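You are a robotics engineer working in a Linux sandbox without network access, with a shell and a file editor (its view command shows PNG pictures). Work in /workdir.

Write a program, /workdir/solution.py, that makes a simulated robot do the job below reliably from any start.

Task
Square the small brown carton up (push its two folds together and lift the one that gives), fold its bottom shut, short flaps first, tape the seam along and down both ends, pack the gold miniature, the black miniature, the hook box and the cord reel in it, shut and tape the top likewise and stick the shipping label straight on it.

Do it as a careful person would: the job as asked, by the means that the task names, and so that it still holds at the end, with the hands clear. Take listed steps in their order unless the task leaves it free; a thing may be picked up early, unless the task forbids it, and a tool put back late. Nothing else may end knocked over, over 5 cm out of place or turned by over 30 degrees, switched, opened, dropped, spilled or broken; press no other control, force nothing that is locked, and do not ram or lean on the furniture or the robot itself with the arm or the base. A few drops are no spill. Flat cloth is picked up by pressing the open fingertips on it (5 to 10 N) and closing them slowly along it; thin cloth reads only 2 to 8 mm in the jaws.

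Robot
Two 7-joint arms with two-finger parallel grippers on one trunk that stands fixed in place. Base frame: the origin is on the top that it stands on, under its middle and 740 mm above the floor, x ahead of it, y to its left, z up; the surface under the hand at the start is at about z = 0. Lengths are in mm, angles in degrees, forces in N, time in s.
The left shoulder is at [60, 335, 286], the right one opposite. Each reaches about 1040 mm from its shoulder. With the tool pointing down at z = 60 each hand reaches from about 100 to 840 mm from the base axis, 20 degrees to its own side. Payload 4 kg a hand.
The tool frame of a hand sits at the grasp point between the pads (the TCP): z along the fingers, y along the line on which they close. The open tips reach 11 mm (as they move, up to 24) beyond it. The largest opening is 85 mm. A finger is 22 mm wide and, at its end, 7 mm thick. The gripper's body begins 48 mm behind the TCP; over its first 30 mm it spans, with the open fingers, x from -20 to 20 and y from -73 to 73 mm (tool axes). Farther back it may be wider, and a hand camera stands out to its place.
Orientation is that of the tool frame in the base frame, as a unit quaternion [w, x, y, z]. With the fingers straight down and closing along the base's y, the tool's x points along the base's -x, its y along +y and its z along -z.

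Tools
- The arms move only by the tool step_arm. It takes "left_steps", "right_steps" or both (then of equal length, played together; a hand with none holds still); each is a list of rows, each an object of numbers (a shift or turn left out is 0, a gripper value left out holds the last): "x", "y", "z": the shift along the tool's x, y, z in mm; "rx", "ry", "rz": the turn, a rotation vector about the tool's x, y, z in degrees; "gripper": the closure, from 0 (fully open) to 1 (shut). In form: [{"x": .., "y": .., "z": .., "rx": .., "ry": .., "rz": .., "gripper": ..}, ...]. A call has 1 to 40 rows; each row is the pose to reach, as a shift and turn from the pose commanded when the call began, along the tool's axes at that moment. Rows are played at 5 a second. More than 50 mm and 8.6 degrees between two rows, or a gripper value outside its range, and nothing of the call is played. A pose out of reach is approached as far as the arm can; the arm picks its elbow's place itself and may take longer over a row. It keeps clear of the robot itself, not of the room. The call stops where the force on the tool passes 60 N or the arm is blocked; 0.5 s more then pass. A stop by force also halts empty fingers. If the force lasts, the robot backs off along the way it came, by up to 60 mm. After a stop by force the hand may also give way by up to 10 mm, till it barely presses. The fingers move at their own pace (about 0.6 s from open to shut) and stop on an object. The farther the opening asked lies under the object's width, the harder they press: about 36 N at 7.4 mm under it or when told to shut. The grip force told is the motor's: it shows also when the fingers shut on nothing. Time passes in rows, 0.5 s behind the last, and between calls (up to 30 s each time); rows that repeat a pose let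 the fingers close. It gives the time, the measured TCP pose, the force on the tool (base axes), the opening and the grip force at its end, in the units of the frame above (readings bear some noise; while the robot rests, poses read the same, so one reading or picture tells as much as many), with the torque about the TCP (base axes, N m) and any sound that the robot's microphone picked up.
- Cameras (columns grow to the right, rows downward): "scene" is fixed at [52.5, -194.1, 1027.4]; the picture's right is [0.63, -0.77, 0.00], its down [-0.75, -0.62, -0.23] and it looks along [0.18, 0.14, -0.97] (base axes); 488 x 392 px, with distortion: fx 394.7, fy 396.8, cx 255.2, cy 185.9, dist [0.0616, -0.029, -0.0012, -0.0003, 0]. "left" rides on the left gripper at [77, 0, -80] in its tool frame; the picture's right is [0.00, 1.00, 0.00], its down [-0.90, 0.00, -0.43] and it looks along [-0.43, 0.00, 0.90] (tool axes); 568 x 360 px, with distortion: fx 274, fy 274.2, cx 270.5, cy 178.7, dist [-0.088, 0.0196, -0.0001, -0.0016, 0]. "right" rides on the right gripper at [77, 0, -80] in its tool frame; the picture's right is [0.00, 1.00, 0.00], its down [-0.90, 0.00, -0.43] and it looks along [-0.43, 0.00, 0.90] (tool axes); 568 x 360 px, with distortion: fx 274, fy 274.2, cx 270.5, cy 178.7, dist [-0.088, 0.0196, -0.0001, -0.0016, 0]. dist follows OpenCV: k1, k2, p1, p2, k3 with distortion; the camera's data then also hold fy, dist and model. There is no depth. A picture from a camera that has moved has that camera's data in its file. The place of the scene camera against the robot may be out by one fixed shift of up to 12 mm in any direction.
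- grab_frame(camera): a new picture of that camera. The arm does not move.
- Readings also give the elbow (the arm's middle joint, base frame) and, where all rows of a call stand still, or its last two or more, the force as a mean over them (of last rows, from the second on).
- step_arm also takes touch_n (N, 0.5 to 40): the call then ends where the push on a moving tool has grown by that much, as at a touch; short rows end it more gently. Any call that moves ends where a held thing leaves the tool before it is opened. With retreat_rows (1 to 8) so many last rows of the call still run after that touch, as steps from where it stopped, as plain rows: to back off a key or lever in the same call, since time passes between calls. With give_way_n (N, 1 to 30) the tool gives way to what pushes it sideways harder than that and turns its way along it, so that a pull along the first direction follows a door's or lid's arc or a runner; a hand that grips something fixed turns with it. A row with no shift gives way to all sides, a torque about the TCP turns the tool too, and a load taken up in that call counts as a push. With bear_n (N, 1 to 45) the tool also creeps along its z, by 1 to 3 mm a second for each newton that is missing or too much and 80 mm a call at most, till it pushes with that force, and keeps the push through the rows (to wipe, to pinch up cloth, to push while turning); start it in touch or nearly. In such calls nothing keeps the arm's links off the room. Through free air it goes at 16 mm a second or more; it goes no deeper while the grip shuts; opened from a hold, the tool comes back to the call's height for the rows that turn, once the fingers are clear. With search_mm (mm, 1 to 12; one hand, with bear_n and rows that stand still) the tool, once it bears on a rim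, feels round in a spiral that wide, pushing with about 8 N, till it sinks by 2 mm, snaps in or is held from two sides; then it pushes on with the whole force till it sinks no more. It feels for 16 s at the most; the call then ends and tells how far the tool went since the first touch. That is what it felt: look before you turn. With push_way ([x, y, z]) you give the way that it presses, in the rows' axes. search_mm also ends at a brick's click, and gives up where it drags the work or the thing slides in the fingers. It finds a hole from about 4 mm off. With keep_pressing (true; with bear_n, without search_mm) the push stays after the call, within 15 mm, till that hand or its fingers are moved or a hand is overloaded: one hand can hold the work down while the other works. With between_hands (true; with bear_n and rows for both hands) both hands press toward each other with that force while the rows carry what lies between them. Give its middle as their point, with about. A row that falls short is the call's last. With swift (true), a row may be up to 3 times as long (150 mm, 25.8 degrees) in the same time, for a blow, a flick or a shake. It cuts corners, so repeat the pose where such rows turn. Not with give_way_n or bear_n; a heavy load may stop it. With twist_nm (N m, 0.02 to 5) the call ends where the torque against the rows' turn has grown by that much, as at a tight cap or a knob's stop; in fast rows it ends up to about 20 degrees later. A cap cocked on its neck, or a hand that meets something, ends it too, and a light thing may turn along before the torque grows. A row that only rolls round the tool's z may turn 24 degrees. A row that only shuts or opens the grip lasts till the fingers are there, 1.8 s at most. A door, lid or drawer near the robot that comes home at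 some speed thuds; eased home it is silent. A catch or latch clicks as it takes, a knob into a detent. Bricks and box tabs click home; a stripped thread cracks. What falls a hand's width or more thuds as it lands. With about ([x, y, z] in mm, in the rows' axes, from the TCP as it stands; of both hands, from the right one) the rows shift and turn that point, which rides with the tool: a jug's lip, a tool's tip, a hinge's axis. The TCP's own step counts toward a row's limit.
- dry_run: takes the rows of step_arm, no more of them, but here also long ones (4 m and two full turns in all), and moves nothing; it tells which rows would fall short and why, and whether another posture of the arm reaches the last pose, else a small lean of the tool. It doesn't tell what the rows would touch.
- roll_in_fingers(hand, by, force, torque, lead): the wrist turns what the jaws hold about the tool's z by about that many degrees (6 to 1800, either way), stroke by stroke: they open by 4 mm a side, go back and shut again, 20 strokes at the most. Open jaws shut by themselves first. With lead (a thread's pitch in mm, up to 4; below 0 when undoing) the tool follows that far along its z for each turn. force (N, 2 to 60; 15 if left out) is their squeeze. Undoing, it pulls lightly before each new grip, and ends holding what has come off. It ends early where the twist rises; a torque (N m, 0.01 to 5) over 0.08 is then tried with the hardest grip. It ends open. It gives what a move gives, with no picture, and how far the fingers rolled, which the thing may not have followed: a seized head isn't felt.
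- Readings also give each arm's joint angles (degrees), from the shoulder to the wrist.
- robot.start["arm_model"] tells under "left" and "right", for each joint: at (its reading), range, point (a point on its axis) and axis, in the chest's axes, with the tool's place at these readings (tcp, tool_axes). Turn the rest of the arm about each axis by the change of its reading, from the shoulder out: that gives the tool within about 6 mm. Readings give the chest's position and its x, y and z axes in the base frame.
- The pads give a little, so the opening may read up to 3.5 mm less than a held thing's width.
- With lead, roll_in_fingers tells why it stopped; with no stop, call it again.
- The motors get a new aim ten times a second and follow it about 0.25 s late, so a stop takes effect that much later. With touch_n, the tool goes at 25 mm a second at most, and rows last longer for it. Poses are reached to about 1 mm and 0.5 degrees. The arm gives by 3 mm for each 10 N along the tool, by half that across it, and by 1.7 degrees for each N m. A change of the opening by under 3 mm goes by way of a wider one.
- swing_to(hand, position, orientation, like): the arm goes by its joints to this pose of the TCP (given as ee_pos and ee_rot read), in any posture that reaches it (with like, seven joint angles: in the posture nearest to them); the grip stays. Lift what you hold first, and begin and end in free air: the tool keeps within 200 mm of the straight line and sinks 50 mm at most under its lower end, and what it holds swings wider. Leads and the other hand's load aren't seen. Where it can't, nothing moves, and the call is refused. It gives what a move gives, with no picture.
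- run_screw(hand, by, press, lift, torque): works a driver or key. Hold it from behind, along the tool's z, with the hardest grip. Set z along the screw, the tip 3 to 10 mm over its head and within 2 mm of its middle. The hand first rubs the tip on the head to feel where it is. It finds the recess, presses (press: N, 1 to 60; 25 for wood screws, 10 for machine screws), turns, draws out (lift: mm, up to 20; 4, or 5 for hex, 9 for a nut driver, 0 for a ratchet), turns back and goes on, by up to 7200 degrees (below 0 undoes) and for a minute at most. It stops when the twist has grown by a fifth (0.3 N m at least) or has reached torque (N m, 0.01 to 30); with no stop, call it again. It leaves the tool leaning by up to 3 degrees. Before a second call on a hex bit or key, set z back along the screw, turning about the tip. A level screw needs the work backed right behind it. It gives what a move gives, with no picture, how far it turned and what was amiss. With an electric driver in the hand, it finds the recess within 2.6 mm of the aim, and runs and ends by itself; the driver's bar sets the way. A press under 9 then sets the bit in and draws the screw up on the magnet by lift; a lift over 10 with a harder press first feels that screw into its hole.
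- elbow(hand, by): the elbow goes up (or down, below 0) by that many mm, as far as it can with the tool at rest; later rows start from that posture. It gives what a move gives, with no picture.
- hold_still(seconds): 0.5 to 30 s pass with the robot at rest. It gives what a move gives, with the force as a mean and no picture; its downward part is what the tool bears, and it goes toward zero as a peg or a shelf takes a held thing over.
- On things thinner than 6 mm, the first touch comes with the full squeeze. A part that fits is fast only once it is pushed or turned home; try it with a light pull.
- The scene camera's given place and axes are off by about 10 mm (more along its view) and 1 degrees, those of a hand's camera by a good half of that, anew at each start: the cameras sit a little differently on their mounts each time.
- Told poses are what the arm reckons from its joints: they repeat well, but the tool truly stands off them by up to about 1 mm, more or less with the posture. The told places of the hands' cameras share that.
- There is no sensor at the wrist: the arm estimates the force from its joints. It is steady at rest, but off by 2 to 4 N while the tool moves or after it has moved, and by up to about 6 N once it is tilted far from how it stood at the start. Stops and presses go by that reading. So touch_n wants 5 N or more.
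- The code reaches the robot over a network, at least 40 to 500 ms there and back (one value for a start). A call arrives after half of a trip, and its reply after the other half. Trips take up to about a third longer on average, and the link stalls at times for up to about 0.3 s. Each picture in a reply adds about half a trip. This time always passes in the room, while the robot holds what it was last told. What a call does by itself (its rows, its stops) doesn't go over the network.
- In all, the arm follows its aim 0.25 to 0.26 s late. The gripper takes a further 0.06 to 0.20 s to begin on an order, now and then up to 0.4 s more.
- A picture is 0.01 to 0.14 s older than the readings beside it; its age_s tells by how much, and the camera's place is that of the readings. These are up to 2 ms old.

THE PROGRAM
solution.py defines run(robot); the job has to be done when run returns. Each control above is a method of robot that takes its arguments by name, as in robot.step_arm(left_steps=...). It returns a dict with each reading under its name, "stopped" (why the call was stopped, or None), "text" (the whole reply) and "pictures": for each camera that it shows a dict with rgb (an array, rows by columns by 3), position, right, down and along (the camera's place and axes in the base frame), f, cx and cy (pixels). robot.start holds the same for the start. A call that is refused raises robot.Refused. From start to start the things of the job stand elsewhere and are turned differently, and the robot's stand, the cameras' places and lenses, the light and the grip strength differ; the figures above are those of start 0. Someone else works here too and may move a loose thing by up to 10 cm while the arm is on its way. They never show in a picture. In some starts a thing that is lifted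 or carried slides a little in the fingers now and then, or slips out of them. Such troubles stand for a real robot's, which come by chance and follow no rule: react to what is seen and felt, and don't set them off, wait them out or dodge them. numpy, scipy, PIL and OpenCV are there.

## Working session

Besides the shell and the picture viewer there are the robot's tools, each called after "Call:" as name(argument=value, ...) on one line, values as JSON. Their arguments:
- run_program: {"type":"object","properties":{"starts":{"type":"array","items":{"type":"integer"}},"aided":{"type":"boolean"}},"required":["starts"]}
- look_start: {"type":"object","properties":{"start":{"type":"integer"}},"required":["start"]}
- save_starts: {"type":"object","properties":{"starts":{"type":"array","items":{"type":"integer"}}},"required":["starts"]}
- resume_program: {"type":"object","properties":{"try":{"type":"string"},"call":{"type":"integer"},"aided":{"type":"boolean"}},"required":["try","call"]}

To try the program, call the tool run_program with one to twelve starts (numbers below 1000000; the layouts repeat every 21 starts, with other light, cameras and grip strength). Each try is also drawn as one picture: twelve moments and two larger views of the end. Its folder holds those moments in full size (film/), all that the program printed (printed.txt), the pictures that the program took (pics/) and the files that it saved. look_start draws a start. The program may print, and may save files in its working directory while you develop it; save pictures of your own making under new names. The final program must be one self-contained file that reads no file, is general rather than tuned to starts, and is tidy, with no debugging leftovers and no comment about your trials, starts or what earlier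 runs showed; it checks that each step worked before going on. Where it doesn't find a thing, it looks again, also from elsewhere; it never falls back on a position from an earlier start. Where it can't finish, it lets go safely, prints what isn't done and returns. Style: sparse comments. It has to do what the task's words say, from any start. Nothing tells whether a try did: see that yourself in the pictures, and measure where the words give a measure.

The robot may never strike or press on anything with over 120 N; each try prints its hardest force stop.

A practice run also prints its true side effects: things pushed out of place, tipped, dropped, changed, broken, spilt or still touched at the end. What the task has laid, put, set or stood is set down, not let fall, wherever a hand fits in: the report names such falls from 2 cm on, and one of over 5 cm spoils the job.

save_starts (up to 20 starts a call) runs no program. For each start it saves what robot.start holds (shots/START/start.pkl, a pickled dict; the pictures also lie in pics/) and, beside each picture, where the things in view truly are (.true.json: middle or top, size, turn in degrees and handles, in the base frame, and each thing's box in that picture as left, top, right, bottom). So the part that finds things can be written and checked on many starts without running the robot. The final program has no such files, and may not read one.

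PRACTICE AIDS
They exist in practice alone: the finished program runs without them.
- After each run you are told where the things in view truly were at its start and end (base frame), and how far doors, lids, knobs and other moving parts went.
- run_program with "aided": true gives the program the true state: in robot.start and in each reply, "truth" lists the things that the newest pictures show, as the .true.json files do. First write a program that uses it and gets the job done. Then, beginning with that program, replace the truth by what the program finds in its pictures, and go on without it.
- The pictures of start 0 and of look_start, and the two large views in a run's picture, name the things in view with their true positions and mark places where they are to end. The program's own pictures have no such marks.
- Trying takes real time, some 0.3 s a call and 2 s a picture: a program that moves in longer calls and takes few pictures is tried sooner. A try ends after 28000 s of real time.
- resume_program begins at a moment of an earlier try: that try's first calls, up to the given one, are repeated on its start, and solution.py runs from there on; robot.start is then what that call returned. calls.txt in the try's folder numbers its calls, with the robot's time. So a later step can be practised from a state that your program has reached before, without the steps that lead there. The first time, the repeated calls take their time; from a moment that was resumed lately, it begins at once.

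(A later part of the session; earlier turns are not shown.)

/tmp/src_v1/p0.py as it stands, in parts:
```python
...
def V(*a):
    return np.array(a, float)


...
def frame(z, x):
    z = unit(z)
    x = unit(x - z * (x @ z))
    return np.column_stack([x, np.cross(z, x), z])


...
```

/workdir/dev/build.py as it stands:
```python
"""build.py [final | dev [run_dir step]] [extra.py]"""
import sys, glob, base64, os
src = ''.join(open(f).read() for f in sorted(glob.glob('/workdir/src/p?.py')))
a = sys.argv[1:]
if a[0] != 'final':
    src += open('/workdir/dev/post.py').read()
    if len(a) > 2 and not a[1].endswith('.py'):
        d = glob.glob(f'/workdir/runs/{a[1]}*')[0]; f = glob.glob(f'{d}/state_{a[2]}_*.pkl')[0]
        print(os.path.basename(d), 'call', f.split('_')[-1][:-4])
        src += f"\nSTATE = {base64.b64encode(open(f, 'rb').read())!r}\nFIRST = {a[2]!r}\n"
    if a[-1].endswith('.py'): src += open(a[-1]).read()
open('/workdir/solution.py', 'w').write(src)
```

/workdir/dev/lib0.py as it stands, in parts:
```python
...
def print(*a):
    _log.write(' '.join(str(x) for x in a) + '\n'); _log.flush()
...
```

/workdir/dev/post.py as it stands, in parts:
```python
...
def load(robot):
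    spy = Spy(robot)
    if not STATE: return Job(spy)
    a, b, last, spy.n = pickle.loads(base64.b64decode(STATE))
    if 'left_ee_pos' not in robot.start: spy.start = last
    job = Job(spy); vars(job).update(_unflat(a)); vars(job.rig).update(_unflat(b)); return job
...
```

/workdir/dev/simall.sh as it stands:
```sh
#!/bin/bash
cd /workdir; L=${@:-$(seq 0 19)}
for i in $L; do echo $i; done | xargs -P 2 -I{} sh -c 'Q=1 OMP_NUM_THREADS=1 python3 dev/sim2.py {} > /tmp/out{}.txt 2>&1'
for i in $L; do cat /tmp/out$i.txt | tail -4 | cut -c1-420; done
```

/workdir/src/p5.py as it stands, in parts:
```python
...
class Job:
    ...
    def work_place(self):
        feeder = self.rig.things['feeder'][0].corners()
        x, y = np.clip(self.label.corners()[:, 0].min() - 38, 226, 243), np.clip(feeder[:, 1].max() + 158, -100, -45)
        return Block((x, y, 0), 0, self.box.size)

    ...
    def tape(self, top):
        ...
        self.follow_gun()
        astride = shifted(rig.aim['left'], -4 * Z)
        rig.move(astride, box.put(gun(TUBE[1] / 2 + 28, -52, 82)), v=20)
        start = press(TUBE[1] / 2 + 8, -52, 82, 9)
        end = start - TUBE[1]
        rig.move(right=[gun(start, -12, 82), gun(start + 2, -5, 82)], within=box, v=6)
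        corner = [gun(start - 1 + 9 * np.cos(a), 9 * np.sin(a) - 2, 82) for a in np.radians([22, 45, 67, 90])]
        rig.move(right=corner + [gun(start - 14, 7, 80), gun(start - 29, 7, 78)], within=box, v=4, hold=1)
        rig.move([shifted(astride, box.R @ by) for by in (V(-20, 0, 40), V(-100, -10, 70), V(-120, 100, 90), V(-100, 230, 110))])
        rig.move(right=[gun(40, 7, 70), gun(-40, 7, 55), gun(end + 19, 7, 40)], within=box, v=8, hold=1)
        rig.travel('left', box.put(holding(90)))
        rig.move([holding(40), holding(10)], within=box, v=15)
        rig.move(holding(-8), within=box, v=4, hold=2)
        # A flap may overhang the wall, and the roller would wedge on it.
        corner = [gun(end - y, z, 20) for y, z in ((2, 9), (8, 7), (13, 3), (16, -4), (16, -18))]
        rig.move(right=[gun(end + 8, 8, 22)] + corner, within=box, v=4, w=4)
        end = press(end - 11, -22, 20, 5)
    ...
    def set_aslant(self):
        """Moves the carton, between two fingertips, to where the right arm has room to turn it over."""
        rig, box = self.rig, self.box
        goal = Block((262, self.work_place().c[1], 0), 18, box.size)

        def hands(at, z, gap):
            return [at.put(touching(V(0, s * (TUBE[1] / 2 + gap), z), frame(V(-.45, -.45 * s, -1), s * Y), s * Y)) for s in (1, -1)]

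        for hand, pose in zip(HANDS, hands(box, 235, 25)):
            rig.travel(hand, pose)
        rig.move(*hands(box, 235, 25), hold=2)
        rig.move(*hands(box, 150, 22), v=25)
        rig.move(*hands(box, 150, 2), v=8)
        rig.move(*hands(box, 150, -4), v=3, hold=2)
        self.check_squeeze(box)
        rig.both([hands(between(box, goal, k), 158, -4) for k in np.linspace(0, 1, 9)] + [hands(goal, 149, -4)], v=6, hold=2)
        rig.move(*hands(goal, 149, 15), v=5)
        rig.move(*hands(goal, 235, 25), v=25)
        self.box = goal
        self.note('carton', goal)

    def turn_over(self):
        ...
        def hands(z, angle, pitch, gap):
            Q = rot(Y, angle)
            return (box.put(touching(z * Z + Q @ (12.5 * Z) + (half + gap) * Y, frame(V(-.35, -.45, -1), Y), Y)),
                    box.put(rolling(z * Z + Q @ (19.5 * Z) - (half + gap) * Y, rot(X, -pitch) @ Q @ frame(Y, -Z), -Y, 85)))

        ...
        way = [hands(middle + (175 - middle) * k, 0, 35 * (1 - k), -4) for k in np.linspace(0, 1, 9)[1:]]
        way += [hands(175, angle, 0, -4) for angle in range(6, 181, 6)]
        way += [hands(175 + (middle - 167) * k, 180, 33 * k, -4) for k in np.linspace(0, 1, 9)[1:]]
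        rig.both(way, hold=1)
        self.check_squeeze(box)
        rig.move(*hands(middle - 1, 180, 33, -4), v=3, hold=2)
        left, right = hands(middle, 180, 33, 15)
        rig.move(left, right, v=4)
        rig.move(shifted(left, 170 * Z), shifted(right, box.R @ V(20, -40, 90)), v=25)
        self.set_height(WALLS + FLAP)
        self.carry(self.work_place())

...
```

```bash
cd /workdir; python3 - <<'E'
import pickle
s=pickle.load(open('/workdir/shots/0/start.pkl','rb'))
m=s['arm_model']['right']
print(str(m)[:300]); import re; print(re.findall(r"'range': (\[[^\]]*\])",str(m)))
E
SKIP=1 python3 dev/sim2.py 14 > /tmp/o14; SKIP=1 python3 dev/sim2.py 3 > /tmp/o3; grep "aslant\|turn_over\|carry" /tmp/o14 | cut -c1-150; grep "mast" /tmp/o14 | cut -c1-150;  grep "turn_over\|q4" /tmp/o3 | cut -c1-150
```

```text
{'at': [-16.72, 13.59, -48.44, 80.04, 10.12, 90.77, 149.28], 'range': [[-175.0, 175.0], [-126.0, 126.0], [-175.0, 175.0], [2.0, 145.0], [-175.0, 175.0], [-117.0, 117.0], [-175.0, 175.0]], 'point': [[60.0, -330.0, -128.3], [58.5, -335.1, 0.0], [103.9, -355.5, 204.5], [148.1, -364.3, 410.1], [323.9, -
['[[-175.0, 175.0]']
 297.2 set_aslant:1463* swing l[19,8,0,119,-31,71,-99]
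 309.8 set_aslant:1463* swing r[1,6,0,122,-23,77,-85]
 311.1 set_aslant:1464  l[19,8,0,119,-31,71,-99] r[1,6,0,122,-23,77,-85]
 312.6 set_aslant:1465  l[19,18,-1,127,-36,56,-89] r[1,16,-1,130,-27,60,-77]
 313.9 set_aslant:1466  l[22,19,-2,126,-37,55,-91] r[4,16,-2,130,-28,59,-80]
 315.4 set_aslant:1467  l[22,19,-2,125,-37,54,-92] r[4,17,-3,130,-29,58,-81]
 320.5 set_aslant:1469  l[22,14,-1,134,-48,45,-97] r[8,28,-5,110,-19,69,-79]
 322.0 set_aslant:1470  l[20,13,0,136,-47,46,-95] r[6,28,-4,110,-18,70,-77]
 323.5 set_aslant:1471  l[20,0,2,128,-37,63,-111] r[5,20,-3,102,-17,85,-80]
 324.9 turn_over:1488* swing l[21,-2,0,132,-37,56,-111]
 328.5 turn_over:1488* swing r[-18,23,0,122,-42,79,-28]
 329.8 turn_over:1489  l[21,-2,0,132,-37,56,-111] r[-18,23,0,122,-42,79,-28]
 331.5 turn_over:1490  l[19,16,-2,143,-58,35,-81] r[-19,40,-1,126,-47,64,-13] l.q4=2 r.camera/feeder=18 r.camera/label=17
 332.8 turn_over:1491  l[22,17,-4,141,-59,34,-84] r[-17,39,-2,129,-50,61,-13] l.q4=2 r.camera/feeder=18 r.camera/label=17
 334.3 turn_over:1492  l[23,17,-4,140,-59,34,-85] r[-16,39,-3,129,-51,60,-12] l.q4=5 r.camera/feeder=18 r.camera/label=17
 343.0 turn_over:1497  l[25,11,-1,137,-50,40,-97] r[4,65,34,122,-58,106,-162] l.q4=6 r.camera/feeder=17 r.camera/label=16
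 345.1 turn_over:1497  l[22,21,-5,141,-65,31,-78] r[16,55,45,130,-64,90,-167] l.q4=4
 346.8 turn_over:1499  l[21,23,-6,142,-69,29,-74] r[16,56,44,130,-65,90,-166] l.q4=3 r.finger/label=18
 348.5 turn_over:1501  l[19,22,-5,144,-68,30,-71] r[14,57,45,128,-63,91,-166] l.q4=1 r.finger/label=8
 350.6 turn_over:1502  l[23,-5,0,126,-34,62,-118] r[14,45,51,120,-53,100,-179] l.q4=3 r.finger/label=16 r.q7=-4
 358.6 carry:1276* swing l[50,23,0,88,0,69,22]
 364.3 carry:1276* swing r[34,16,39,111,-31,97,-85] r.q7=-4
 371.9 carry:1276* swing r[66,-13,9,104,-14,105,48]
 375.0 carry:1276* swing r[66,-1,0,118,0,63,42]
 376.1 carry:1277  l[50,23,0,88,0,69,22] r[66,-1,0,118,0,63,42]
 377.6 carry:1278  l[50,27,0,95,0,58,22] r[66,5,0,126,0,49,42]
 379.1 carry:1279  l[50,27,0,95,0,58,22] r[66,5,0,126,0,49,42]
 383.8 carry:1282  l[52,27,-5,94,3,59,32] r[73,7,-3,124,0,49,14]
 385.1 carry:1283  l[52,27,-5,94,3,59,32] r[73,7,-3,124,0,49,14]
 386.4 carry:1284  l[52,23,-5,87,2,70,33] r[73,2,-3,116,0,63,14]
14 899s cpu 13 fold_long_flaps1339:l.wrist/mast=-14 fold_long_flaps1342:r.q6=4 view_box*1132*:r.q6=4 tape1440:r.q6=2 park*1043*:r.q6=2 turn_over1501:l
 133.7 fold_long_flaps:1339  l[92,11,-12,106,34,53,-77] l.wrist/mast=5
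 139.0 fold_long_flaps:1340  l[82,14,-6,115,38,35,-71] l.wrist/mast=11
 589.8 fold_long_flaps:1339  l[96,18,-8,116,46,39,-93] l.wrist/mast=-14
 595.1 fold_long_flaps:1340  l[90,24,4,123,60,20,-96] l.wrist/mast=-7
14 899s cpu 13 fold_long_flaps1339:l.wrist/mast=-14 fold_long_flaps1342:r.q6=4 view_box*1132*:r.q6=4 tape1440:r.q6=2 park*1043*:r.q6=2 turn_over1501:l
 174.2 fetch_gun:1364  r[-157,43,-31,140,-30,32,153] r.q4=5
 177.1 fetch_gun:1365  r[-156,56,-30,140,-30,21,158] r.q4=5
 178.4 fetch_gun:1365  r[-156,56,-30,140,-30,21,158] r.q4=5
 180.5 fetch_gun:1370  r[-162,21,-35,135,-30,57,145] r.q4=5
 265.2 stow_gun:1381  r[-157,52,-30,140,-30,24,157] r.q4=5
 267.5 stow_gun:1382  r[-156,56,-30,139,-30,21,158] r.q4=5
 268.8 stow_gun:1384  r[-156,56,-30,139,-30,21,158] r.q4=6
 270.9 stow_gun:1385  r[-162,21,-35,135,-30,57,145] r.q4=5
 324.7 turn_over:1488* swing l[32,1,0,128,-39,51,-119]
 328.2 turn_over:1488* swing r[-26,25,0,119,-36,83,-26]
 329.5 turn_over:1489  l[32,1,0,128,-39,51,-119] r[-26,25,0,119,-36,83,-26]
 331.2 turn_over:1490  l[29,18,-4,139,-63,32,-88] r[-26,41,0,123,-40,67,-13] l.q4=6 r.camera/feeder=18 r.camera/label=17
 332.5 turn_over:1491  l[32,19,-4,136,-62,31,-91] r[-24,40,-2,126,-42,64,-13] r.camera/feeder=18 r.camera/label=17
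 334.0 turn_over:1492  l[32,20,-4,136,-62,31,-93] r[-24,40,-2,126,-43,64,-13] r.camera/feeder=18 r.camera/label=17
 342.7 turn_over:1497  l[35,14,-1,133,-53,36,-104] r[1,68,41,119,-52,112,-157] r.camera/feeder=17 r.camera/label=16 r.q6=1
 344.8 turn_over:1497  l[31,23,-6,137,-68,28,-86] r[13,59,52,127,-59,96,-161]
 346.5 turn_over:1499  l[30,25,-7,137,-71,27,-82] r[12,61,52,127,-60,96,-160]
 348.2 turn_over:1501  l[28,23,-7,140,-72,27,-78] r[10,61,52,124,-58,97,-160] l.q4=5 r.knuckle/label=18 r.finger/label=17
 350.3 turn_over:1502  l[34,-2,1,123,-35,56,-126] r[10,50,59,116,-49,107,-172] r.q7=3
 477.4 pack_one:1569  r[51,14,0,141,0,26,39] r.q4=4
 479.7 pack_one:1570  r[51,18,0,142,0,19,39] r.q4=3
 481.0 pack_one:1574  r[51,18,0,142,0,19,39] r.q4=3
 483.3 pack_one:1575  r[50,-6,1,121,0,65,40] r.q4=4
 568.3 fold_short_flaps:1310  l[31,26,-10,128,-65,29,-75] r[-8,20,-11,140,-47,40,-53] r.q4=5
 636.9 fetch_gun:1364  r[-157,43,-31,140,-30,32,153] r.q4=5
 639.8 fetch_gun:1365  r[-156,56,-30,140,-30,21,158] r.q4=5
 641.1 fetch_gun:1365  r[-156,56,-30,140,-30,21,158] r.q4=5
 643.2 fetch_gun:1370  r[-162,21,-35,135,-30,57,145] r.q4=5
 674.0 tape:1429  l[97,-12,-5,142,38,40,-84] l.wrist/mast=13 l.q4=3
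 685.9 tape:1431* swing l[78,-1,-2,131,12,39,-111] l.q4=3
 728.1 stow_gun:1381  r[-157,52,-30,140,-30,24,157] r.q4=5
 730.4 stow_gun:1382  r[-156,56,-30,139,-30,21,158] r.q4=5
 731.7 stow_gun:1384  r[-156,56,-30,139,-30,21,158] r.q4=6
 733.8 stow_gun:1385  r[-162,21,-35,135,-30,57,145] r.q4=5
 869.1 rub_label:1672  r[39,21,-5,129,-40,46,-105] r.q4=5
3 894s cpu 13 fold_long_flaps1342:r.q6=3 view_box*1132*:r.q6=3 tape1440:r.q6=-1 park*1043*:r.q6=-1 turn_over1497:r.q6=1 turn_over1502:r.q7=3 carry*127
```

```bash
cd /workdir; python3 - <<'E'
def rep(f,*pairs):
    s=open(f).read()
    for a,b in pairs:
        assert s.count(a)==1,(f,a,s.count(a)); s=s.replace(a,b)
    open(f,'w').write(s)
rep('src/p5.py',
("min() - 38, 226, 243), np.clip(feeder[:, 1].max() + 158, -100, -45)","min() - 30, 228, 243), np.clip(feeder[:, 1].max() + 138, -100, -45)"),
("0), 18, box.size)","0), 15, box.size)"),
("(half + gap) * Y, frame(V(-.35, -.45, -1), Y), Y)","(half + gap) * Y, frame(V(-.55, -.45, -1), Y), Y)"),
("box.R @ V(20, -40, 90)","box.R @ V(0, -40, 45)"),
("V(-120, 100, 90), V(-100, 230, 110)","V(-115, 100, 115), V(-80, 230, 160)"),
)
E
python3 dev/build.py dev; time bash dev/simall.sh 14 3 4 11 15 10 2 7| sed -E 's/ [^ ]*:r.q6=-?[0-4]//g'
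```

```text
14 1030s cpu 33  [143.1 -128.9 -7.9] [240.6 -113.8 -15.3] 2.7 hover_over_flat*1166*:r.self=-9 lift_fold1205:l.q4=1 square1233:r.q4=2 square1232:r.knuckle/label=5 stand1255:l.knuckle/black miniature=4 fold_long_flaps1339:l.wrist/mast=-1 tape1440:r.finger/label=5
3 1027s cpu 36  [106.2 -199.4 -4.1] [184.1 -160.3 -20.1] 5.5 square1229:r.q4=2 stand1255:l.knuckle/gold miniature=1 pack_one1570:r.q4=3
4 1027s cpu 33  [146.4 -179.9 -0.] [185.2 -154.3 -20.1] 9.1 lift_fold1205:l.q4=2 square1229:r.q4=3 stand1248:r.q4=3
11 1065s cpu 38  [179.5 -123.4 -16.7] [187.2 -152.6 -29.3] 3.0 hover_over_flat*1166*:r.self=-2 lift_fold1205:l.q4=2 lift_fold1202:r.knuckle/tape gun=6 lift_fold1205:l.camera/gold miniature=3 square1229:r.q4=3 stand1248:r.q4=3 stand1255:l.knuckle/gold miniature=1 fetch_gun1365:r.q4=4 carry*1276*:r.q7=1
15 1025s cpu 21  [111.6 -194. -2.] [184.9 -155.2 -27.4] 12.7 lift_fold1205:l.q4=3 square1233:r.q4=3
10 1047s cpu 21  [148.9 -188.8 -11.7] [204.3 -180.9 -27.4] 14.0 square1229:r.q4=3 pack_one1570:r.q4=3
2 1036s cpu 24  [156.9 -121.5 -11.6] [206.6 -133.2 -18.4] 13.5 hover_over_flat*1166*:r.self=-6 lift_fold1205:l.q4=2 square1229:r.q4=3 tape1440:r.finger/label=4
7 1027s cpu 26  [173.9 -166.6 -12.7] [224.2 -174.2 -13.2] 14.8 hover_over_flat*1166*:r.self=5 square1229:r.q4=3 stand1258:l.q4=2
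real	2m3.073s
user	3m48.393s
sys	0m0.545s
```

Call:
run_program(starts=[21,22,2,3,4,27,7,8,10,11,14,15], aided=true)

```text
start 21: the program ran to its end; ended at 178 s after 77 calls; force stops 0; side effects: none; picture: runs/063_start21/film.png
truly, at the start (base frame, mm): gold miniature middle [44.0, 195.0, 51.0], turned 89.0 degrees; small brown carton inside top [88.0, -98.0, 99.0], turned -98.0 degrees; black miniature middle [109.0, 194.0, 51.0], turned 89.0 degrees; hook box middle [257.0, 192.0, 24.0], turned 89.0 degrees; cord reel middle [178.0, 193.0, 30.0], turned 89.0 degrees; shipping label middle [313.0, -312.0, 75.0], turned -86.0 degrees; carton leaflet middle [583.0, -137.0, 133.0], turned -88.0 degrees; label feeder middle [338.0, -310.0, 38.0], turned -86.0 degrees; blue team shirt middle [654.0, 221.0, 31.0], its own corners (two of the hem, then the upper outer ends) [[686.0, 232.0, 9.0], [660.0, 239.0, 1.0], [596.0, 307.0, 1.0], [681.0, 121.0, 2.0]], the middle of its top edge [610.0, 204.0, 2.0], 21% lying open; small brown carton left top flap middle [229.0, -102.0, 9.0], turned to 0.0 degrees (shut 90.0, open 0.0); small brown carton front top flap middle [230.0, -117.0, 2.0], turned to 0.0 degrees (shut 90.0, open 0.0); small brown carton back top flap middle [205.0, -306.0, 12.0], turned to 0.0 degrees (shut 90.0, open 0.0)
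truly, at the end (base frame, mm): gold miniature middle [44.0, 195.0, 51.0], turned 89.0 degrees; small brown carton inside top [139.0, -38.0, 99.0], turned -105.0 degrees; black miniature middle [109.0, 194.0, 51.0], turned 89.0 degrees; hook box middle [257.0, 192.0, 24.0], turned 89.0 degrees; cord reel middle [178.0, 193.0, 30.0], turned 89.0 degrees; shipping label middle [313.0, -312.0, 75.0], turned -86.0 degrees; small brown carton left wall middle [186.0, -34.0, 9.0], turned to 2.0 degrees (shut 90.0, open 0.0); small brown carton left top flap middle [278.0, -59.0, 9.0], turned to 0.0 degrees (shut 90.0, open 0.0); small brown carton front top flap middle [278.0, -74.0, 2.0], turned to 0.1 degrees (shut 90.0, open 0.0); small brown carton left bottom flap middle [94.0, -10.0, 9.0], turned to 0.0 degrees (shut 90.0, open 0.0); small brown carton front bottom flap middle [87.0, -24.0, 2.0], turned to 0.0 degrees (shut 90.0, open 0.0); order board middle [154.0, 194.0, 6.0], turned 89.0 degrees; red tape gun middle [138.0, -496.0, 29.0], turned 6.0 degrees; small brown carton right top flap middle [221.0, -272.0, 5.0], turned to 0.0 degrees (shut 90.0, open 0.0); small brown carton right wall middle [129.0, -247.0, 5.0], turned to 2.0 degrees (shut 90.0, open 0.0); small brown carton back top flap middle [229.0, -258.0, 12.0], turned to 0.0 degrees (shut 90.0, open 0.0)
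truly, parts that move: small brown carton left top flap turns from 90 (shut) to 0 (open) degrees: 0 at the start, 0 to 0 on the way, 0 at the end; small brown carton front top flap turns from 90 (shut) to 0 (open) degrees: 0 at the start, 0 to 0.1 on the way, 0.1 at the end; small brown carton back top flap turns from 90 (shut) to 0 (open) degrees: 0 at the start, 0 to 0 on the way, 0 at the end; small brown carton back wall turns from 90 (shut) to 0 (open) degrees: 178 at the start, 178 to 178 on the way, 178 at the end; small brown carton back bottom flap turns from 90 (shut) to 0 (open) degrees: 0 at the start, 0 to 0 on the way, 0 at the end; small brown carton left wall turns from 90 (shut) to 0 (open) degrees: 2 at the start, 2 to 2 on the way, 2 at the end; small brown carton left bottom flap turns from 90 (shut) to 0 (open) degrees: 0 at the start, 0 to 0 on the way, 0 at the end; small brown carton front bottom flap turns from 90 (shut) to 0 (open) degrees: 0 at the start, 0 to 0 on the way, 0 at the end
TROUBLE the right arm found no way

start 22: the program ran to its end; ended at 534 s after 195 calls; force stops 0; side effects: none; picture: runs/063_start22/film.png
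truly, at the start (base frame, mm): gold miniature middle [495.0, 265.0, 51.0], turned -71.0 degrees; small brown carton inside top [119.0, -57.0, 99.0], turned -99.0 degrees; black miniature middle [434.0, 243.0, 51.0], turned -71.0 degrees; hook box middle [294.0, 194.0, 24.0], turned -71.0 degrees; cord reel middle [368.0, 220.0, 30.0], turned -71.0 degrees; shipping label middle [323.0, -316.0, 75.0], turned -99.0 degrees; carton leaflet middle [578.0, -121.0, 133.0], turned -85.0 degrees; small brown carton left top flap middle [260.0, -64.0, 9.0], turned to 0.0 degrees (shut 90.0, open 0.0); small brown carton front top flap middle [261.0, -80.0, 2.0], turned to 0.0 degrees (shut 90.0, open 0.0); order board middle [391.0, 228.0, 6.0], turned -71.0 degrees; blue team shirt middle [654.0, 220.0, 31.0], its own corners (two of the hem, then the upper outer ends) [[686.0, 232.0, 9.0], [660.0, 238.0, 1.0], [596.0, 307.0, 1.0], [681.0, 121.0, 2.0]], the middle of its top edge [610.0, 204.0, 2.0], 21% lying open; label feeder middle [349.0, -320.0, 38.0], turned -99.0 degrees; small brown carton left wall middle [166.0, -49.0, 9.0], turned to 2.0 degrees (shut 90.0, open 0.0); small brown carton back top flap middle [231.0, -267.0, 12.0], turned to 0.0 degrees (shut 90.0, open 0.0); small brown carton back wall middle [133.0, -252.0, 12.0], turned to 178.0 degrees (shut 90.0, open 0.0); small brown carton left bottom flap middle [72.0, -34.0, 9.0], turned to 0.0 degrees (shut 90.0, open 0.0)
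truly, at the end (base frame, mm): small brown carton middle [216.0, -112.0, 52.0], turned 103.0 degrees; small brown carton inside top [310.0, -90.0, 8.0], turned 103.0 degrees; black miniature middle [434.0, 243.0, 51.0], turned -71.0 degrees; hook box middle [294.0, 194.0, 24.0], turned -71.0 degrees; cord reel middle [368.0, 220.0, 30.0], turned -71.0 degrees; shipping label middle [323.0, -316.0, 75.0], turned -99.0 degrees; small brown carton front top flap middle [217.0, -112.0, 151.0], turned to 1.5 degrees (shut 90.0, open 0.0); small brown carton back top flap middle [403.0, -62.0, 151.0], turned to 0.0 degrees (shut 90.0, open 0.0); small brown carton right top flap middle [284.0, 21.0, 147.0], turned to 1.2 degrees (shut 90.0, open 0.0); small brown carton left top flap middle [334.0, -195.0, 147.0], turned to 1.2 degrees (shut 90.0, open 0.0); small brown carton back wall middle [403.0, -62.0, 52.0], turned to 92.0 degrees (shut 90.0, open 0.0); small brown carton right wall middle [284.0, 22.0, 52.0], turned to 88.0 degrees (shut 90.0, open 0.0); small brown carton left wall middle [334.0, -196.0, 52.0], turned to 88.0 degrees (shut 90.0, open 0.0); small brown carton back bottom flap middle [356.0, -73.0, 2.0], turned to 90.1 degrees (shut 90.0, open 0.0); small brown carton right bottom flap middle [296.0, -25.0, 6.0], turned to 89.8 degrees (shut 90.0, open 0.0); small brown carton left bottom flap middle [322.0, -150.0, 6.0], turned to 89.8 degrees (shut 90.0, open 0.0)
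truly, parts that move: small brown carton left top flap turns from 90 (shut) to 0 (open) degrees: 0 at the start, 0 to 2.2 on the way, 1.2 at the end; small brown carton front top flap turns from 90 (shut) to 0 (open) degrees: 0 at the start, -0.2 to 6.8 on the way, 1.5 at the end; small brown carton left wall turns from 90 (shut) to 0 (open) degrees: 2 at the start, 2 to 135 on the way, 88 at the end; small brown carton back top flap turns from 90 (shut) to 0 (open) degrees: 0 at the start, -0.6 to 8 on the way, 0 at the end; small brown carton back wall turns from 90 (shut) to 0 (open) degrees: 178 at the start, 45 to 178 on the way, 92 at the end; small brown carton left bottom flap turns from 90 (shut) to 0 (open) degrees: 0 at the start, 0 to 93.9 on the way, 89.8 at the end; small brown carton back bottom flap turns from 90 (shut) to 0 (open) degrees: 0 at the start, -0.6 to 90.2 on the way, 90.1 at the end; small brown carton front bottom flap turns from 90 (shut) to 0 (open) degrees: 0 at the start, -4.1 to 90.2 on the way, 90.1 at the end
TROUBLE the carton's flaps weren't caught

start 2: the program ran to its end; ended at 1140 s after 393 calls; force stops 0; side effects: none; picture: runs/063_start2/film.png
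truly, at the start (base frame, mm): gold miniature middle [409.0, 155.0, 51.0], turned -95.0 degrees; small brown carton inside top [108.0, -86.0, 99.0], turned -100.0 degrees; black miniature middle [344.0, 161.0, 51.0], turned -95.0 degrees; hook box middle [197.0, 175.0, 24.0], turned -95.0 degrees; cord reel middle [275.0, 168.0, 30.0], turned -95.0 degrees; shipping label middle [323.0, -306.0, 75.0], turned -92.0 degrees; carton leaflet middle [559.0, -202.0, 133.0], turned -97.0 degrees; label feeder middle [349.0, -307.0, 38.0], turned -92.0 degrees; blue team shirt middle [654.0, 221.0, 31.0], its own corners (two of the hem, then the upper outer ends) [[686.0, 232.0, 9.0], [660.0, 239.0, 1.0], [596.0, 307.0, 1.0], [681.0, 121.0, 2.0]], the middle of its top edge [610.0, 204.0, 2.0], 21% lying open; small brown carton left top flap middle [248.0, -95.0, 9.0], turned to 0.0 degrees (shut 90.0, open 0.0); small brown carton front top flap middle [249.0, -110.0, 2.0], turned to 0.0 degrees (shut 90.0, open 0.0); order board middle [299.0, 165.0, 6.0], turned -95.0 degrees; small brown carton back top flap middle [217.0, -297.0, 12.0], turned to 0.0 degrees (shut 90.0, open 0.0); small brown carton left wall middle [154.0, -79.0, 9.0], turned to 2.0 degrees (shut 90.0, open 0.0); small brown carton back wall middle [120.0, -281.0, 12.0], turned to 178.0 degrees (shut 90.0, open 0.0)
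truly, at the end (base frame, mm): small brown carton middle [153.0, -94.0, 52.0], turned 88.0 degrees; shipping label middle [202.0, -95.0, 105.0], turned 179.0 degrees; small brown carton left top flap middle [247.0, -158.0, 99.0], turned to 89.8 degrees (shut 90.0, open 0.0); small brown carton left wall middle [247.0, -206.0, 52.0], turned to 88.4 degrees (shut 90.0, open 0.0); small brown carton back top flap middle [299.0, -94.0, 103.0], turned to 90.0 degrees (shut 90.0, open 0.0); label feeder middle [349.0, -307.0, 38.0], turned -92.0 degrees; small brown carton front top flap middle [201.0, -96.0, 103.0], turned to 90.1 degrees (shut 90.0, open 0.0); small brown carton back wall middle [347.0, -95.0, 52.0], turned to 91.6 degrees (shut 90.0, open 0.0); small brown carton right top flap middle [253.0, -31.0, 99.0], turned to 89.8 degrees (shut 90.0, open 0.0); carton leaflet middle [559.0, -202.0, 133.0], turned -97.0 degrees; red tape gun middle [188.0, -488.0, 29.0], turned 13.0 degrees; small brown carton right wall middle [254.0, 17.0, 52.0], turned to 88.4 degrees (shut 90.0, open 0.0); order board middle [299.0, 165.0, 6.0], turned -96.0 degrees
truly, parts that move: small brown carton left top flap turns from 90 (shut) to 0 (open) degrees: 0 at the start, 0 to 93.3 on the way, 89.8 at the end; small brown carton front top flap turns from 90 (shut) to 0 (open) degrees: 0 at the start, -0.4 to 90.2 on the way, 90.1 at the end; small brown carton back top flap turns from 90 (shut) to 0 (open) degrees: 0 at the start, -5.5 to 90.3 on the way, 90 at the end; small brown carton left wall turns from 90 (shut) to 0 (open) degrees: 2 at the start, 2 to 134.8 on the way, 88.4 at the end; small brown carton back wall turns from 90 (shut) to 0 (open) degrees: 178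 at the start, 45.2 to 178 on the way, 91.6 at the end; small brown carton back bottom flap turns from 90 (shut) to 0 (open) degrees: 0 at the start, -1.1 to 90.2 on the way, 90 at the end; small brown carton left bottom flap turns from 90 (shut) to 0 (open) degrees: 0 at the start, 0 to 93.4 on the way, 89.8 at the end; small brown carton right top flap turns from 90 (shut) to 0 (open) degrees: -0 at the start, -0.3 to 94.2 on the way, 89.8 at the end

start 3: the program ran to its end; ended at 171 s after 75 calls; force stops 0; side effects: none; picture: runs/063_start3/film.png
truly, at the start (base frame, mm): small brown carton middle [164.0, -89.0, 2.0], turned -121.0 degrees; gold miniature middle [233.0, 102.0, 51.0], turned -180.0 degrees; small brown carton inside top [126.0, -66.0, 99.0], turned -121.0 degrees; black miniature middle [232.0, 167.0, 51.0], turned -180.0 degrees; hook box middle [231.0, 315.0, 24.0], turned -180.0 degrees; cord reel middle [232.0, 236.0, 30.0], turned -180.0 degrees; shipping label middle [323.0, -329.0, 75.0], turned -88.0 degrees; carton leaflet middle [575.0, -177.0, 133.0], turned -82.0 degrees; small brown carton left top flap middle [253.0, -125.0, 9.0], turned to 0.0 degrees (shut 90.0, open 0.0); small brown carton front top flap middle [249.0, -140.0, 2.0], turned to 0.0 degrees (shut 90.0, open 0.0); order board middle [232.0, 212.0, 6.0], turned -180.0 degrees; label feeder middle [349.0, -328.0, 38.0], turned -88.0 degrees; small brown carton left wall middle [172.0, -76.0, 9.0], turned to 2.0 degrees (shut 90.0, open 0.0); blue team shirt middle [654.0, 221.0, 31.0], its own corners (two of the hem, then the upper outer ends) [[686.0, 232.0, 9.0], [660.0, 239.0, 1.0], [596.0, 307.0, 1.0], [681.0, 121.0, 2.0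]], the middle of its top edge [610.0, 204.0, 2.0], 21% lying open; small brown carton back top flap middle [151.0, -303.0, 12.0], turned to 0.0 degrees (shut 90.0, open 0.0)
truly, at the end (base frame, mm): gold miniature middle [233.0, 102.0, 51.0], turned -180.0 degrees; small brown carton inside top [139.0, -76.0, 99.0], turned -114.0 degrees; black miniature middle [232.0, 167.0, 51.0], turned -180.0 degrees; hook box middle [231.0, 315.0, 24.0], turned -180.0 degrees; cord reel middle [232.0, 236.0, 30.0], turned -180.0 degrees; shipping label middle [323.0, -329.0, 75.0], turned -88.0 degrees; small brown carton right top flap middle [183.0, -320.0, 5.0], turned to 0.0 degrees (shut 90.0, open 0.0); small brown carton back top flap middle [193.0, -308.0, 12.0], turned to 0.0 degrees (shut 90.0, open 0.0); red tape gun middle [146.0, -528.0, 29.0], turned -5.0 degrees; small brown carton left wall middle [186.0, -81.0, 9.0], turned to 2.0 degrees (shut 90.0, open 0.0); label feeder middle [349.0, -328.0, 38.0], turned -88.0 degrees; small brown carton right wall middle [96.0, -282.0, 5.0], turned to 2.0 degrees (shut 90.0, open 0.0); small brown carton left top flap middle [273.0, -119.0, 9.0], turned to 0.0 degrees (shut 90.0, open 0.0); small brown carton back wall middle [103.0, -268.0, 12.0], turned to 178.0 degrees (shut 90.0, open 0.0); small brown carton left bottom flap middle [99.0, -42.0, 9.0], turned to 0.0 degrees (shut 90.0, open 0.0); small brown carton front top flap middle [270.0, -135.0, 2.0], turned to 0.1 degrees (shut 90.0, open 0.0)
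truly, parts that move: small brown carton left top flap turns from 90 (shut) to 0 (open) degrees: 0 at the start, 0 to 0 on the way, 0 at the end; small brown carton front top flap turns from 90 (shut) to 0 (open) degrees: 0 at the start, 0 to 0.1 on the way, 0.1 at the end; small brown carton left wall turns from 90 (shut) to 0 (open) degrees: 2 at the start, 2 to 2 on the way, 2 at the end; small brown carton back top flap turns from 90 (shut) to 0 (open) degrees: 0 at the start, 0 to 0 on the way, 0 at the end; small brown carton back wall turns from 90 (shut) to 0 (open) degrees: 178 at the start, 178 to 178 on the way, 178 at the end; small brown carton left bottom flap turns from 90 (shut) to 0 (open) degrees: 0 at the start, 0 to 0 on the way, 0 at the end; small brown carton front bottom flap turns from 90 (shut) to 0 (open) degrees: 0 at the start, 0 to 0 on the way, 0 at the end; small brown carton right top flap turns from 90 (shut) to 0 (open) degrees: -0 at the start, -0 to -0 on the way, 0 at the end
TROUBLE the right arm found no way

start 4: the program ran to its end; ended at 144 s after 64 calls; force stops 0; side effects: none; picture: runs/063_start4/film.png
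truly, at the start (base frame, mm): gold miniature middle [329.0, 290.0, 51.0], turned -14.0 degrees; small brown carton inside top [112.0, -97.0, 99.0], turned -93.0 degrees; black miniature middle [314.0, 227.0, 51.0], turned -14.0 degrees; hook box middle [279.0, 83.0, 24.0], turned -14.0 degrees; cord reel middle [298.0, 160.0, 30.0], turned -14.0 degrees; shipping label middle [339.0, -307.0, 75.0], turned -91.0 degrees; carton leaflet middle [583.0, -163.0, 133.0], turned -87.0 degrees; label feeder middle [365.0, -308.0, 38.0], turned -91.0 degrees; order board middle [304.0, 183.0, 6.0], turned -14.0 degrees; blue team shirt middle [654.0, 221.0, 31.0], its own corners (two of the hem, then the upper outer ends) [[686.0, 232.0, 9.0], [660.0, 239.0, 1.0], [596.0, 307.0, 1.0], [681.0, 121.0, 2.0]], the middle of its top edge [610.0, 204.0, 2.0], 21% lying open; small brown carton back top flap middle [246.0, -294.0, 12.0], turned to 0.0 degrees (shut 90.0, open 0.0); small brown carton left top flap middle [252.0, -89.0, 9.0], turned to 0.0 degrees (shut 90.0, open 0.0); small brown carton front top flap middle [255.0, -105.0, 2.0], turned to 0.0 degrees (shut 90.0, open 0.0); small brown carton left wall middle [157.0, -84.0, 9.0], turned to 2.0 degrees (shut 90.0, open 0.0); small brown carton back wall middle [147.0, -289.0, 12.0], turned to 178.0 degrees (shut 90.0, open 0.0)
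truly, at the end (base frame, mm): gold miniature middle [329.0, 290.0, 51.0], turned -14.0 degrees; small brown carton inside top [130.0, -48.0, 99.0], turned -99.0 degrees; black miniature middle [314.0, 227.0, 51.0], turned -14.0 degrees; hook box middle [279.0, 83.0, 24.0], turned -14.0 degrees; cord reel middle [298.0, 160.0, 30.0], turned -14.0 degrees; shipping label middle [339.0, -307.0, 75.0], turned -91.0 degrees; small brown carton left wall middle [177.0, -40.0, 9.0], turned to 2.0 degrees (shut 90.0, open 0.0); small brown carton left top flap middle [270.0, -55.0, 9.0], turned to 0.0 degrees (shut 90.0, open 0.0); small brown carton left bottom flap middle [83.0, -25.0, 9.0], turned to 0.0 degrees (shut 90.0, open 0.0); small brown carton front top flap middle [272.0, -71.0, 2.0], turned to 0.1 degrees (shut 90.0, open 0.0); small brown carton front bottom flap middle [77.0, -39.0, 2.0], turned to 0.0 degrees (shut 90.0, open 0.0); red tape gun middle [181.0, -483.0, 29.0], turned 6.0 degrees; order board middle [304.0, 183.0, 6.0], turned -14.0 degrees; small brown carton right wall middle [141.0, -258.0, 5.0], turned to 2.0 degrees (shut 90.0, open 0.0); small brown carton back wall middle [144.0, -243.0, 12.0], turned to 178.0 degrees (shut 90.0, open 0.0); small brown carton right top flap middle [235.0, -273.0, 5.0], turned to 0.0 degrees (shut 90.0, open 0.0)
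truly, parts that move: small brown carton back top flap turns from 90 (shut) to 0 (open) degrees: 0 at the start, 0 to 0 on the way, 0 at the end; small brown carton left top flap turns from 90 (shut) to 0 (open) degrees: 0 at the start, 0 to 0 on the way, 0 at the end; small brown carton front top flap turns from 90 (shut) to 0 (open) degrees: 0 at the start, 0 to 0.1 on the way, 0.1 at the end; small brown carton left wall turns from 90 (shut) to 0 (open) degrees: 2 at the start, 2 to 2 on the way, 2 at the end; small brown carton back wall turns from 90 (shut) to 0 (open) degrees: 178 at the start, 178 to 178 on the way, 178 at the end; small brown carton back bottom flap turns from 90 (shut) to 0 (open) degrees: 0 at the start, 0 to 0 on the way, 0 at the end; small brown carton left bottom flap turns from 90 (shut) to 0 (open) degrees: 0 at the start, 0 to 0 on the way, 0 at the end; small brown carton right bottom flap turns from 90 (shut) to 0 (open) degrees: -0 at the start, -0 to -0 on the way, -0 at the end
TROUBLE the right arm found no way

start 27: the program ran to its end; ended at 1048 s after 404 calls; force stops 0; side effects: none; picture: runs/063_start27/film.png
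truly, at the start (base frame, mm): gold miniature middle [355.0, 199.0, 51.0], turned -93.0 degrees; small brown carton inside top [103.0, -129.0, 99.0], turned -101.0 degrees; black miniature middle [290.0, 203.0, 51.0], turned -93.0 degrees; hook box middle [143.0, 211.0, 24.0], turned -93.0 degrees; cord reel middle [222.0, 207.0, 30.0], turned -93.0 degrees; shipping label middle [317.0, -354.0, 75.0], turned -102.0 degrees; carton leaflet middle [538.0, -243.0, 133.0], turned -94.0 degrees; label feeder middle [342.0, -360.0, 38.0], turned -102.0 degrees; blue team shirt middle [654.0, 170.0, 31.0], its own corners (two of the hem, then the upper outer ends) [[686.0, 182.0, 9.0], [660.0, 188.0, 1.0], [596.0, 257.0, 1.0], [681.0, 71.0, 2.0]], the middle of its top edge [610.0, 154.0, 2.0], 21% lying open; small brown carton left top flap middle [243.0, -140.0, 9.0], turned to 0.0 degrees (shut 90.0, open 0.0); small brown carton front top flap middle [244.0, -156.0, 2.0], turned to 0.0 degrees (shut 90.0, open 0.0); order board middle [246.0, 205.0, 6.0], turned -93.0 degrees; small brown carton back top flap middle [208.0, -342.0, 12.0], turned to 0.0 degrees (shut 90.0, open 0.0); small brown carton left wall middle [150.0, -122.0, 9.0], turned to 2.0 degrees (shut 90.0, open 0.0)
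truly, at the end (base frame, mm): small brown carton middle [129.0, -99.0, 52.0], turned 87.0 degrees; shipping label middle [178.0, -102.0, 105.0], turned 178.0 degrees; small brown carton left top flap middle [222.0, -163.0, 99.0], turned to 89.8 degrees (shut 90.0, open 0.0); small brown carton left wall middle [221.0, -212.0, 52.0], turned to 88.0 degrees (shut 90.0, open 0.0); small brown carton back top flap middle [275.0, -99.0, 103.0], turned to 90.0 degrees (shut 90.0, open 0.0); small brown carton front top flap middle [177.0, -101.0, 103.0], turned to 90.1 degrees (shut 90.0, open 0.0); label feeder middle [342.0, -360.0, 38.0], turned -102.0 degrees; small brown carton back wall middle [323.0, -101.0, 52.0], turned to 92.0 degrees (shut 90.0, open 0.0); small brown carton right top flap middle [230.0, -36.0, 99.0], turned to 89.8 degrees (shut 90.0, open 0.0); carton leaflet middle [538.0, -243.0, 133.0], turned -94.0 degrees; red tape gun middle [211.0, -518.0, 29.0], turned 7.0 degrees; small brown carton right wall middle [231.0, 12.0, 52.0], turned to 88.0 degrees (shut 90.0, open 0.0); order board middle [246.0, 205.0, 6.0], turned -93.0 degrees
truly, parts that move: small brown carton left top flap turns from 90 (shut) to 0 (open) degrees: 0 at the start, 0 to 93.6 on the way, 89.8 at the end; small brown carton front top flap turns from 90 (shut) to 0 (open) degrees: 0 at the start, -0.3 to 90.3 on the way, 90.1 at the end; small brown carton back top flap turns from 90 (shut) to 0 (open) degrees: 0 at the start, -4.9 to 90.2 on the way, 90 at the end; small brown carton left wall turns from 90 (shut) to 0 (open) degrees: 2 at the start, 2 to 132.3 on the way, 88 at the end; small brown carton back wall turns from 90 (shut) to 0 (open) degrees: 178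 at the start, 47.7 to 178 on the way, 92 at the end; small brown carton back bottom flap turns from 90 (shut) to 0 (open) degrees: 0 at the start, 0 to 90.3 on the way, 90 at the end; small brown carton left bottom flap turns from 90 (shut) to 0 (open) degrees: 0 at the start, 0 to 93.8 on the way, 89.8 at the end; small brown carton front bottom flap turns from 90 (shut) to 0 (open) degrees: 0 at the start, -4.5 to 90.2 on the way, 90 at the end
the hook box wasn't caught

start 7: the program ran to its end; ended at 529 s after 202 calls; force stops 0; side effects: none; picture: runs/063_start7/film.png
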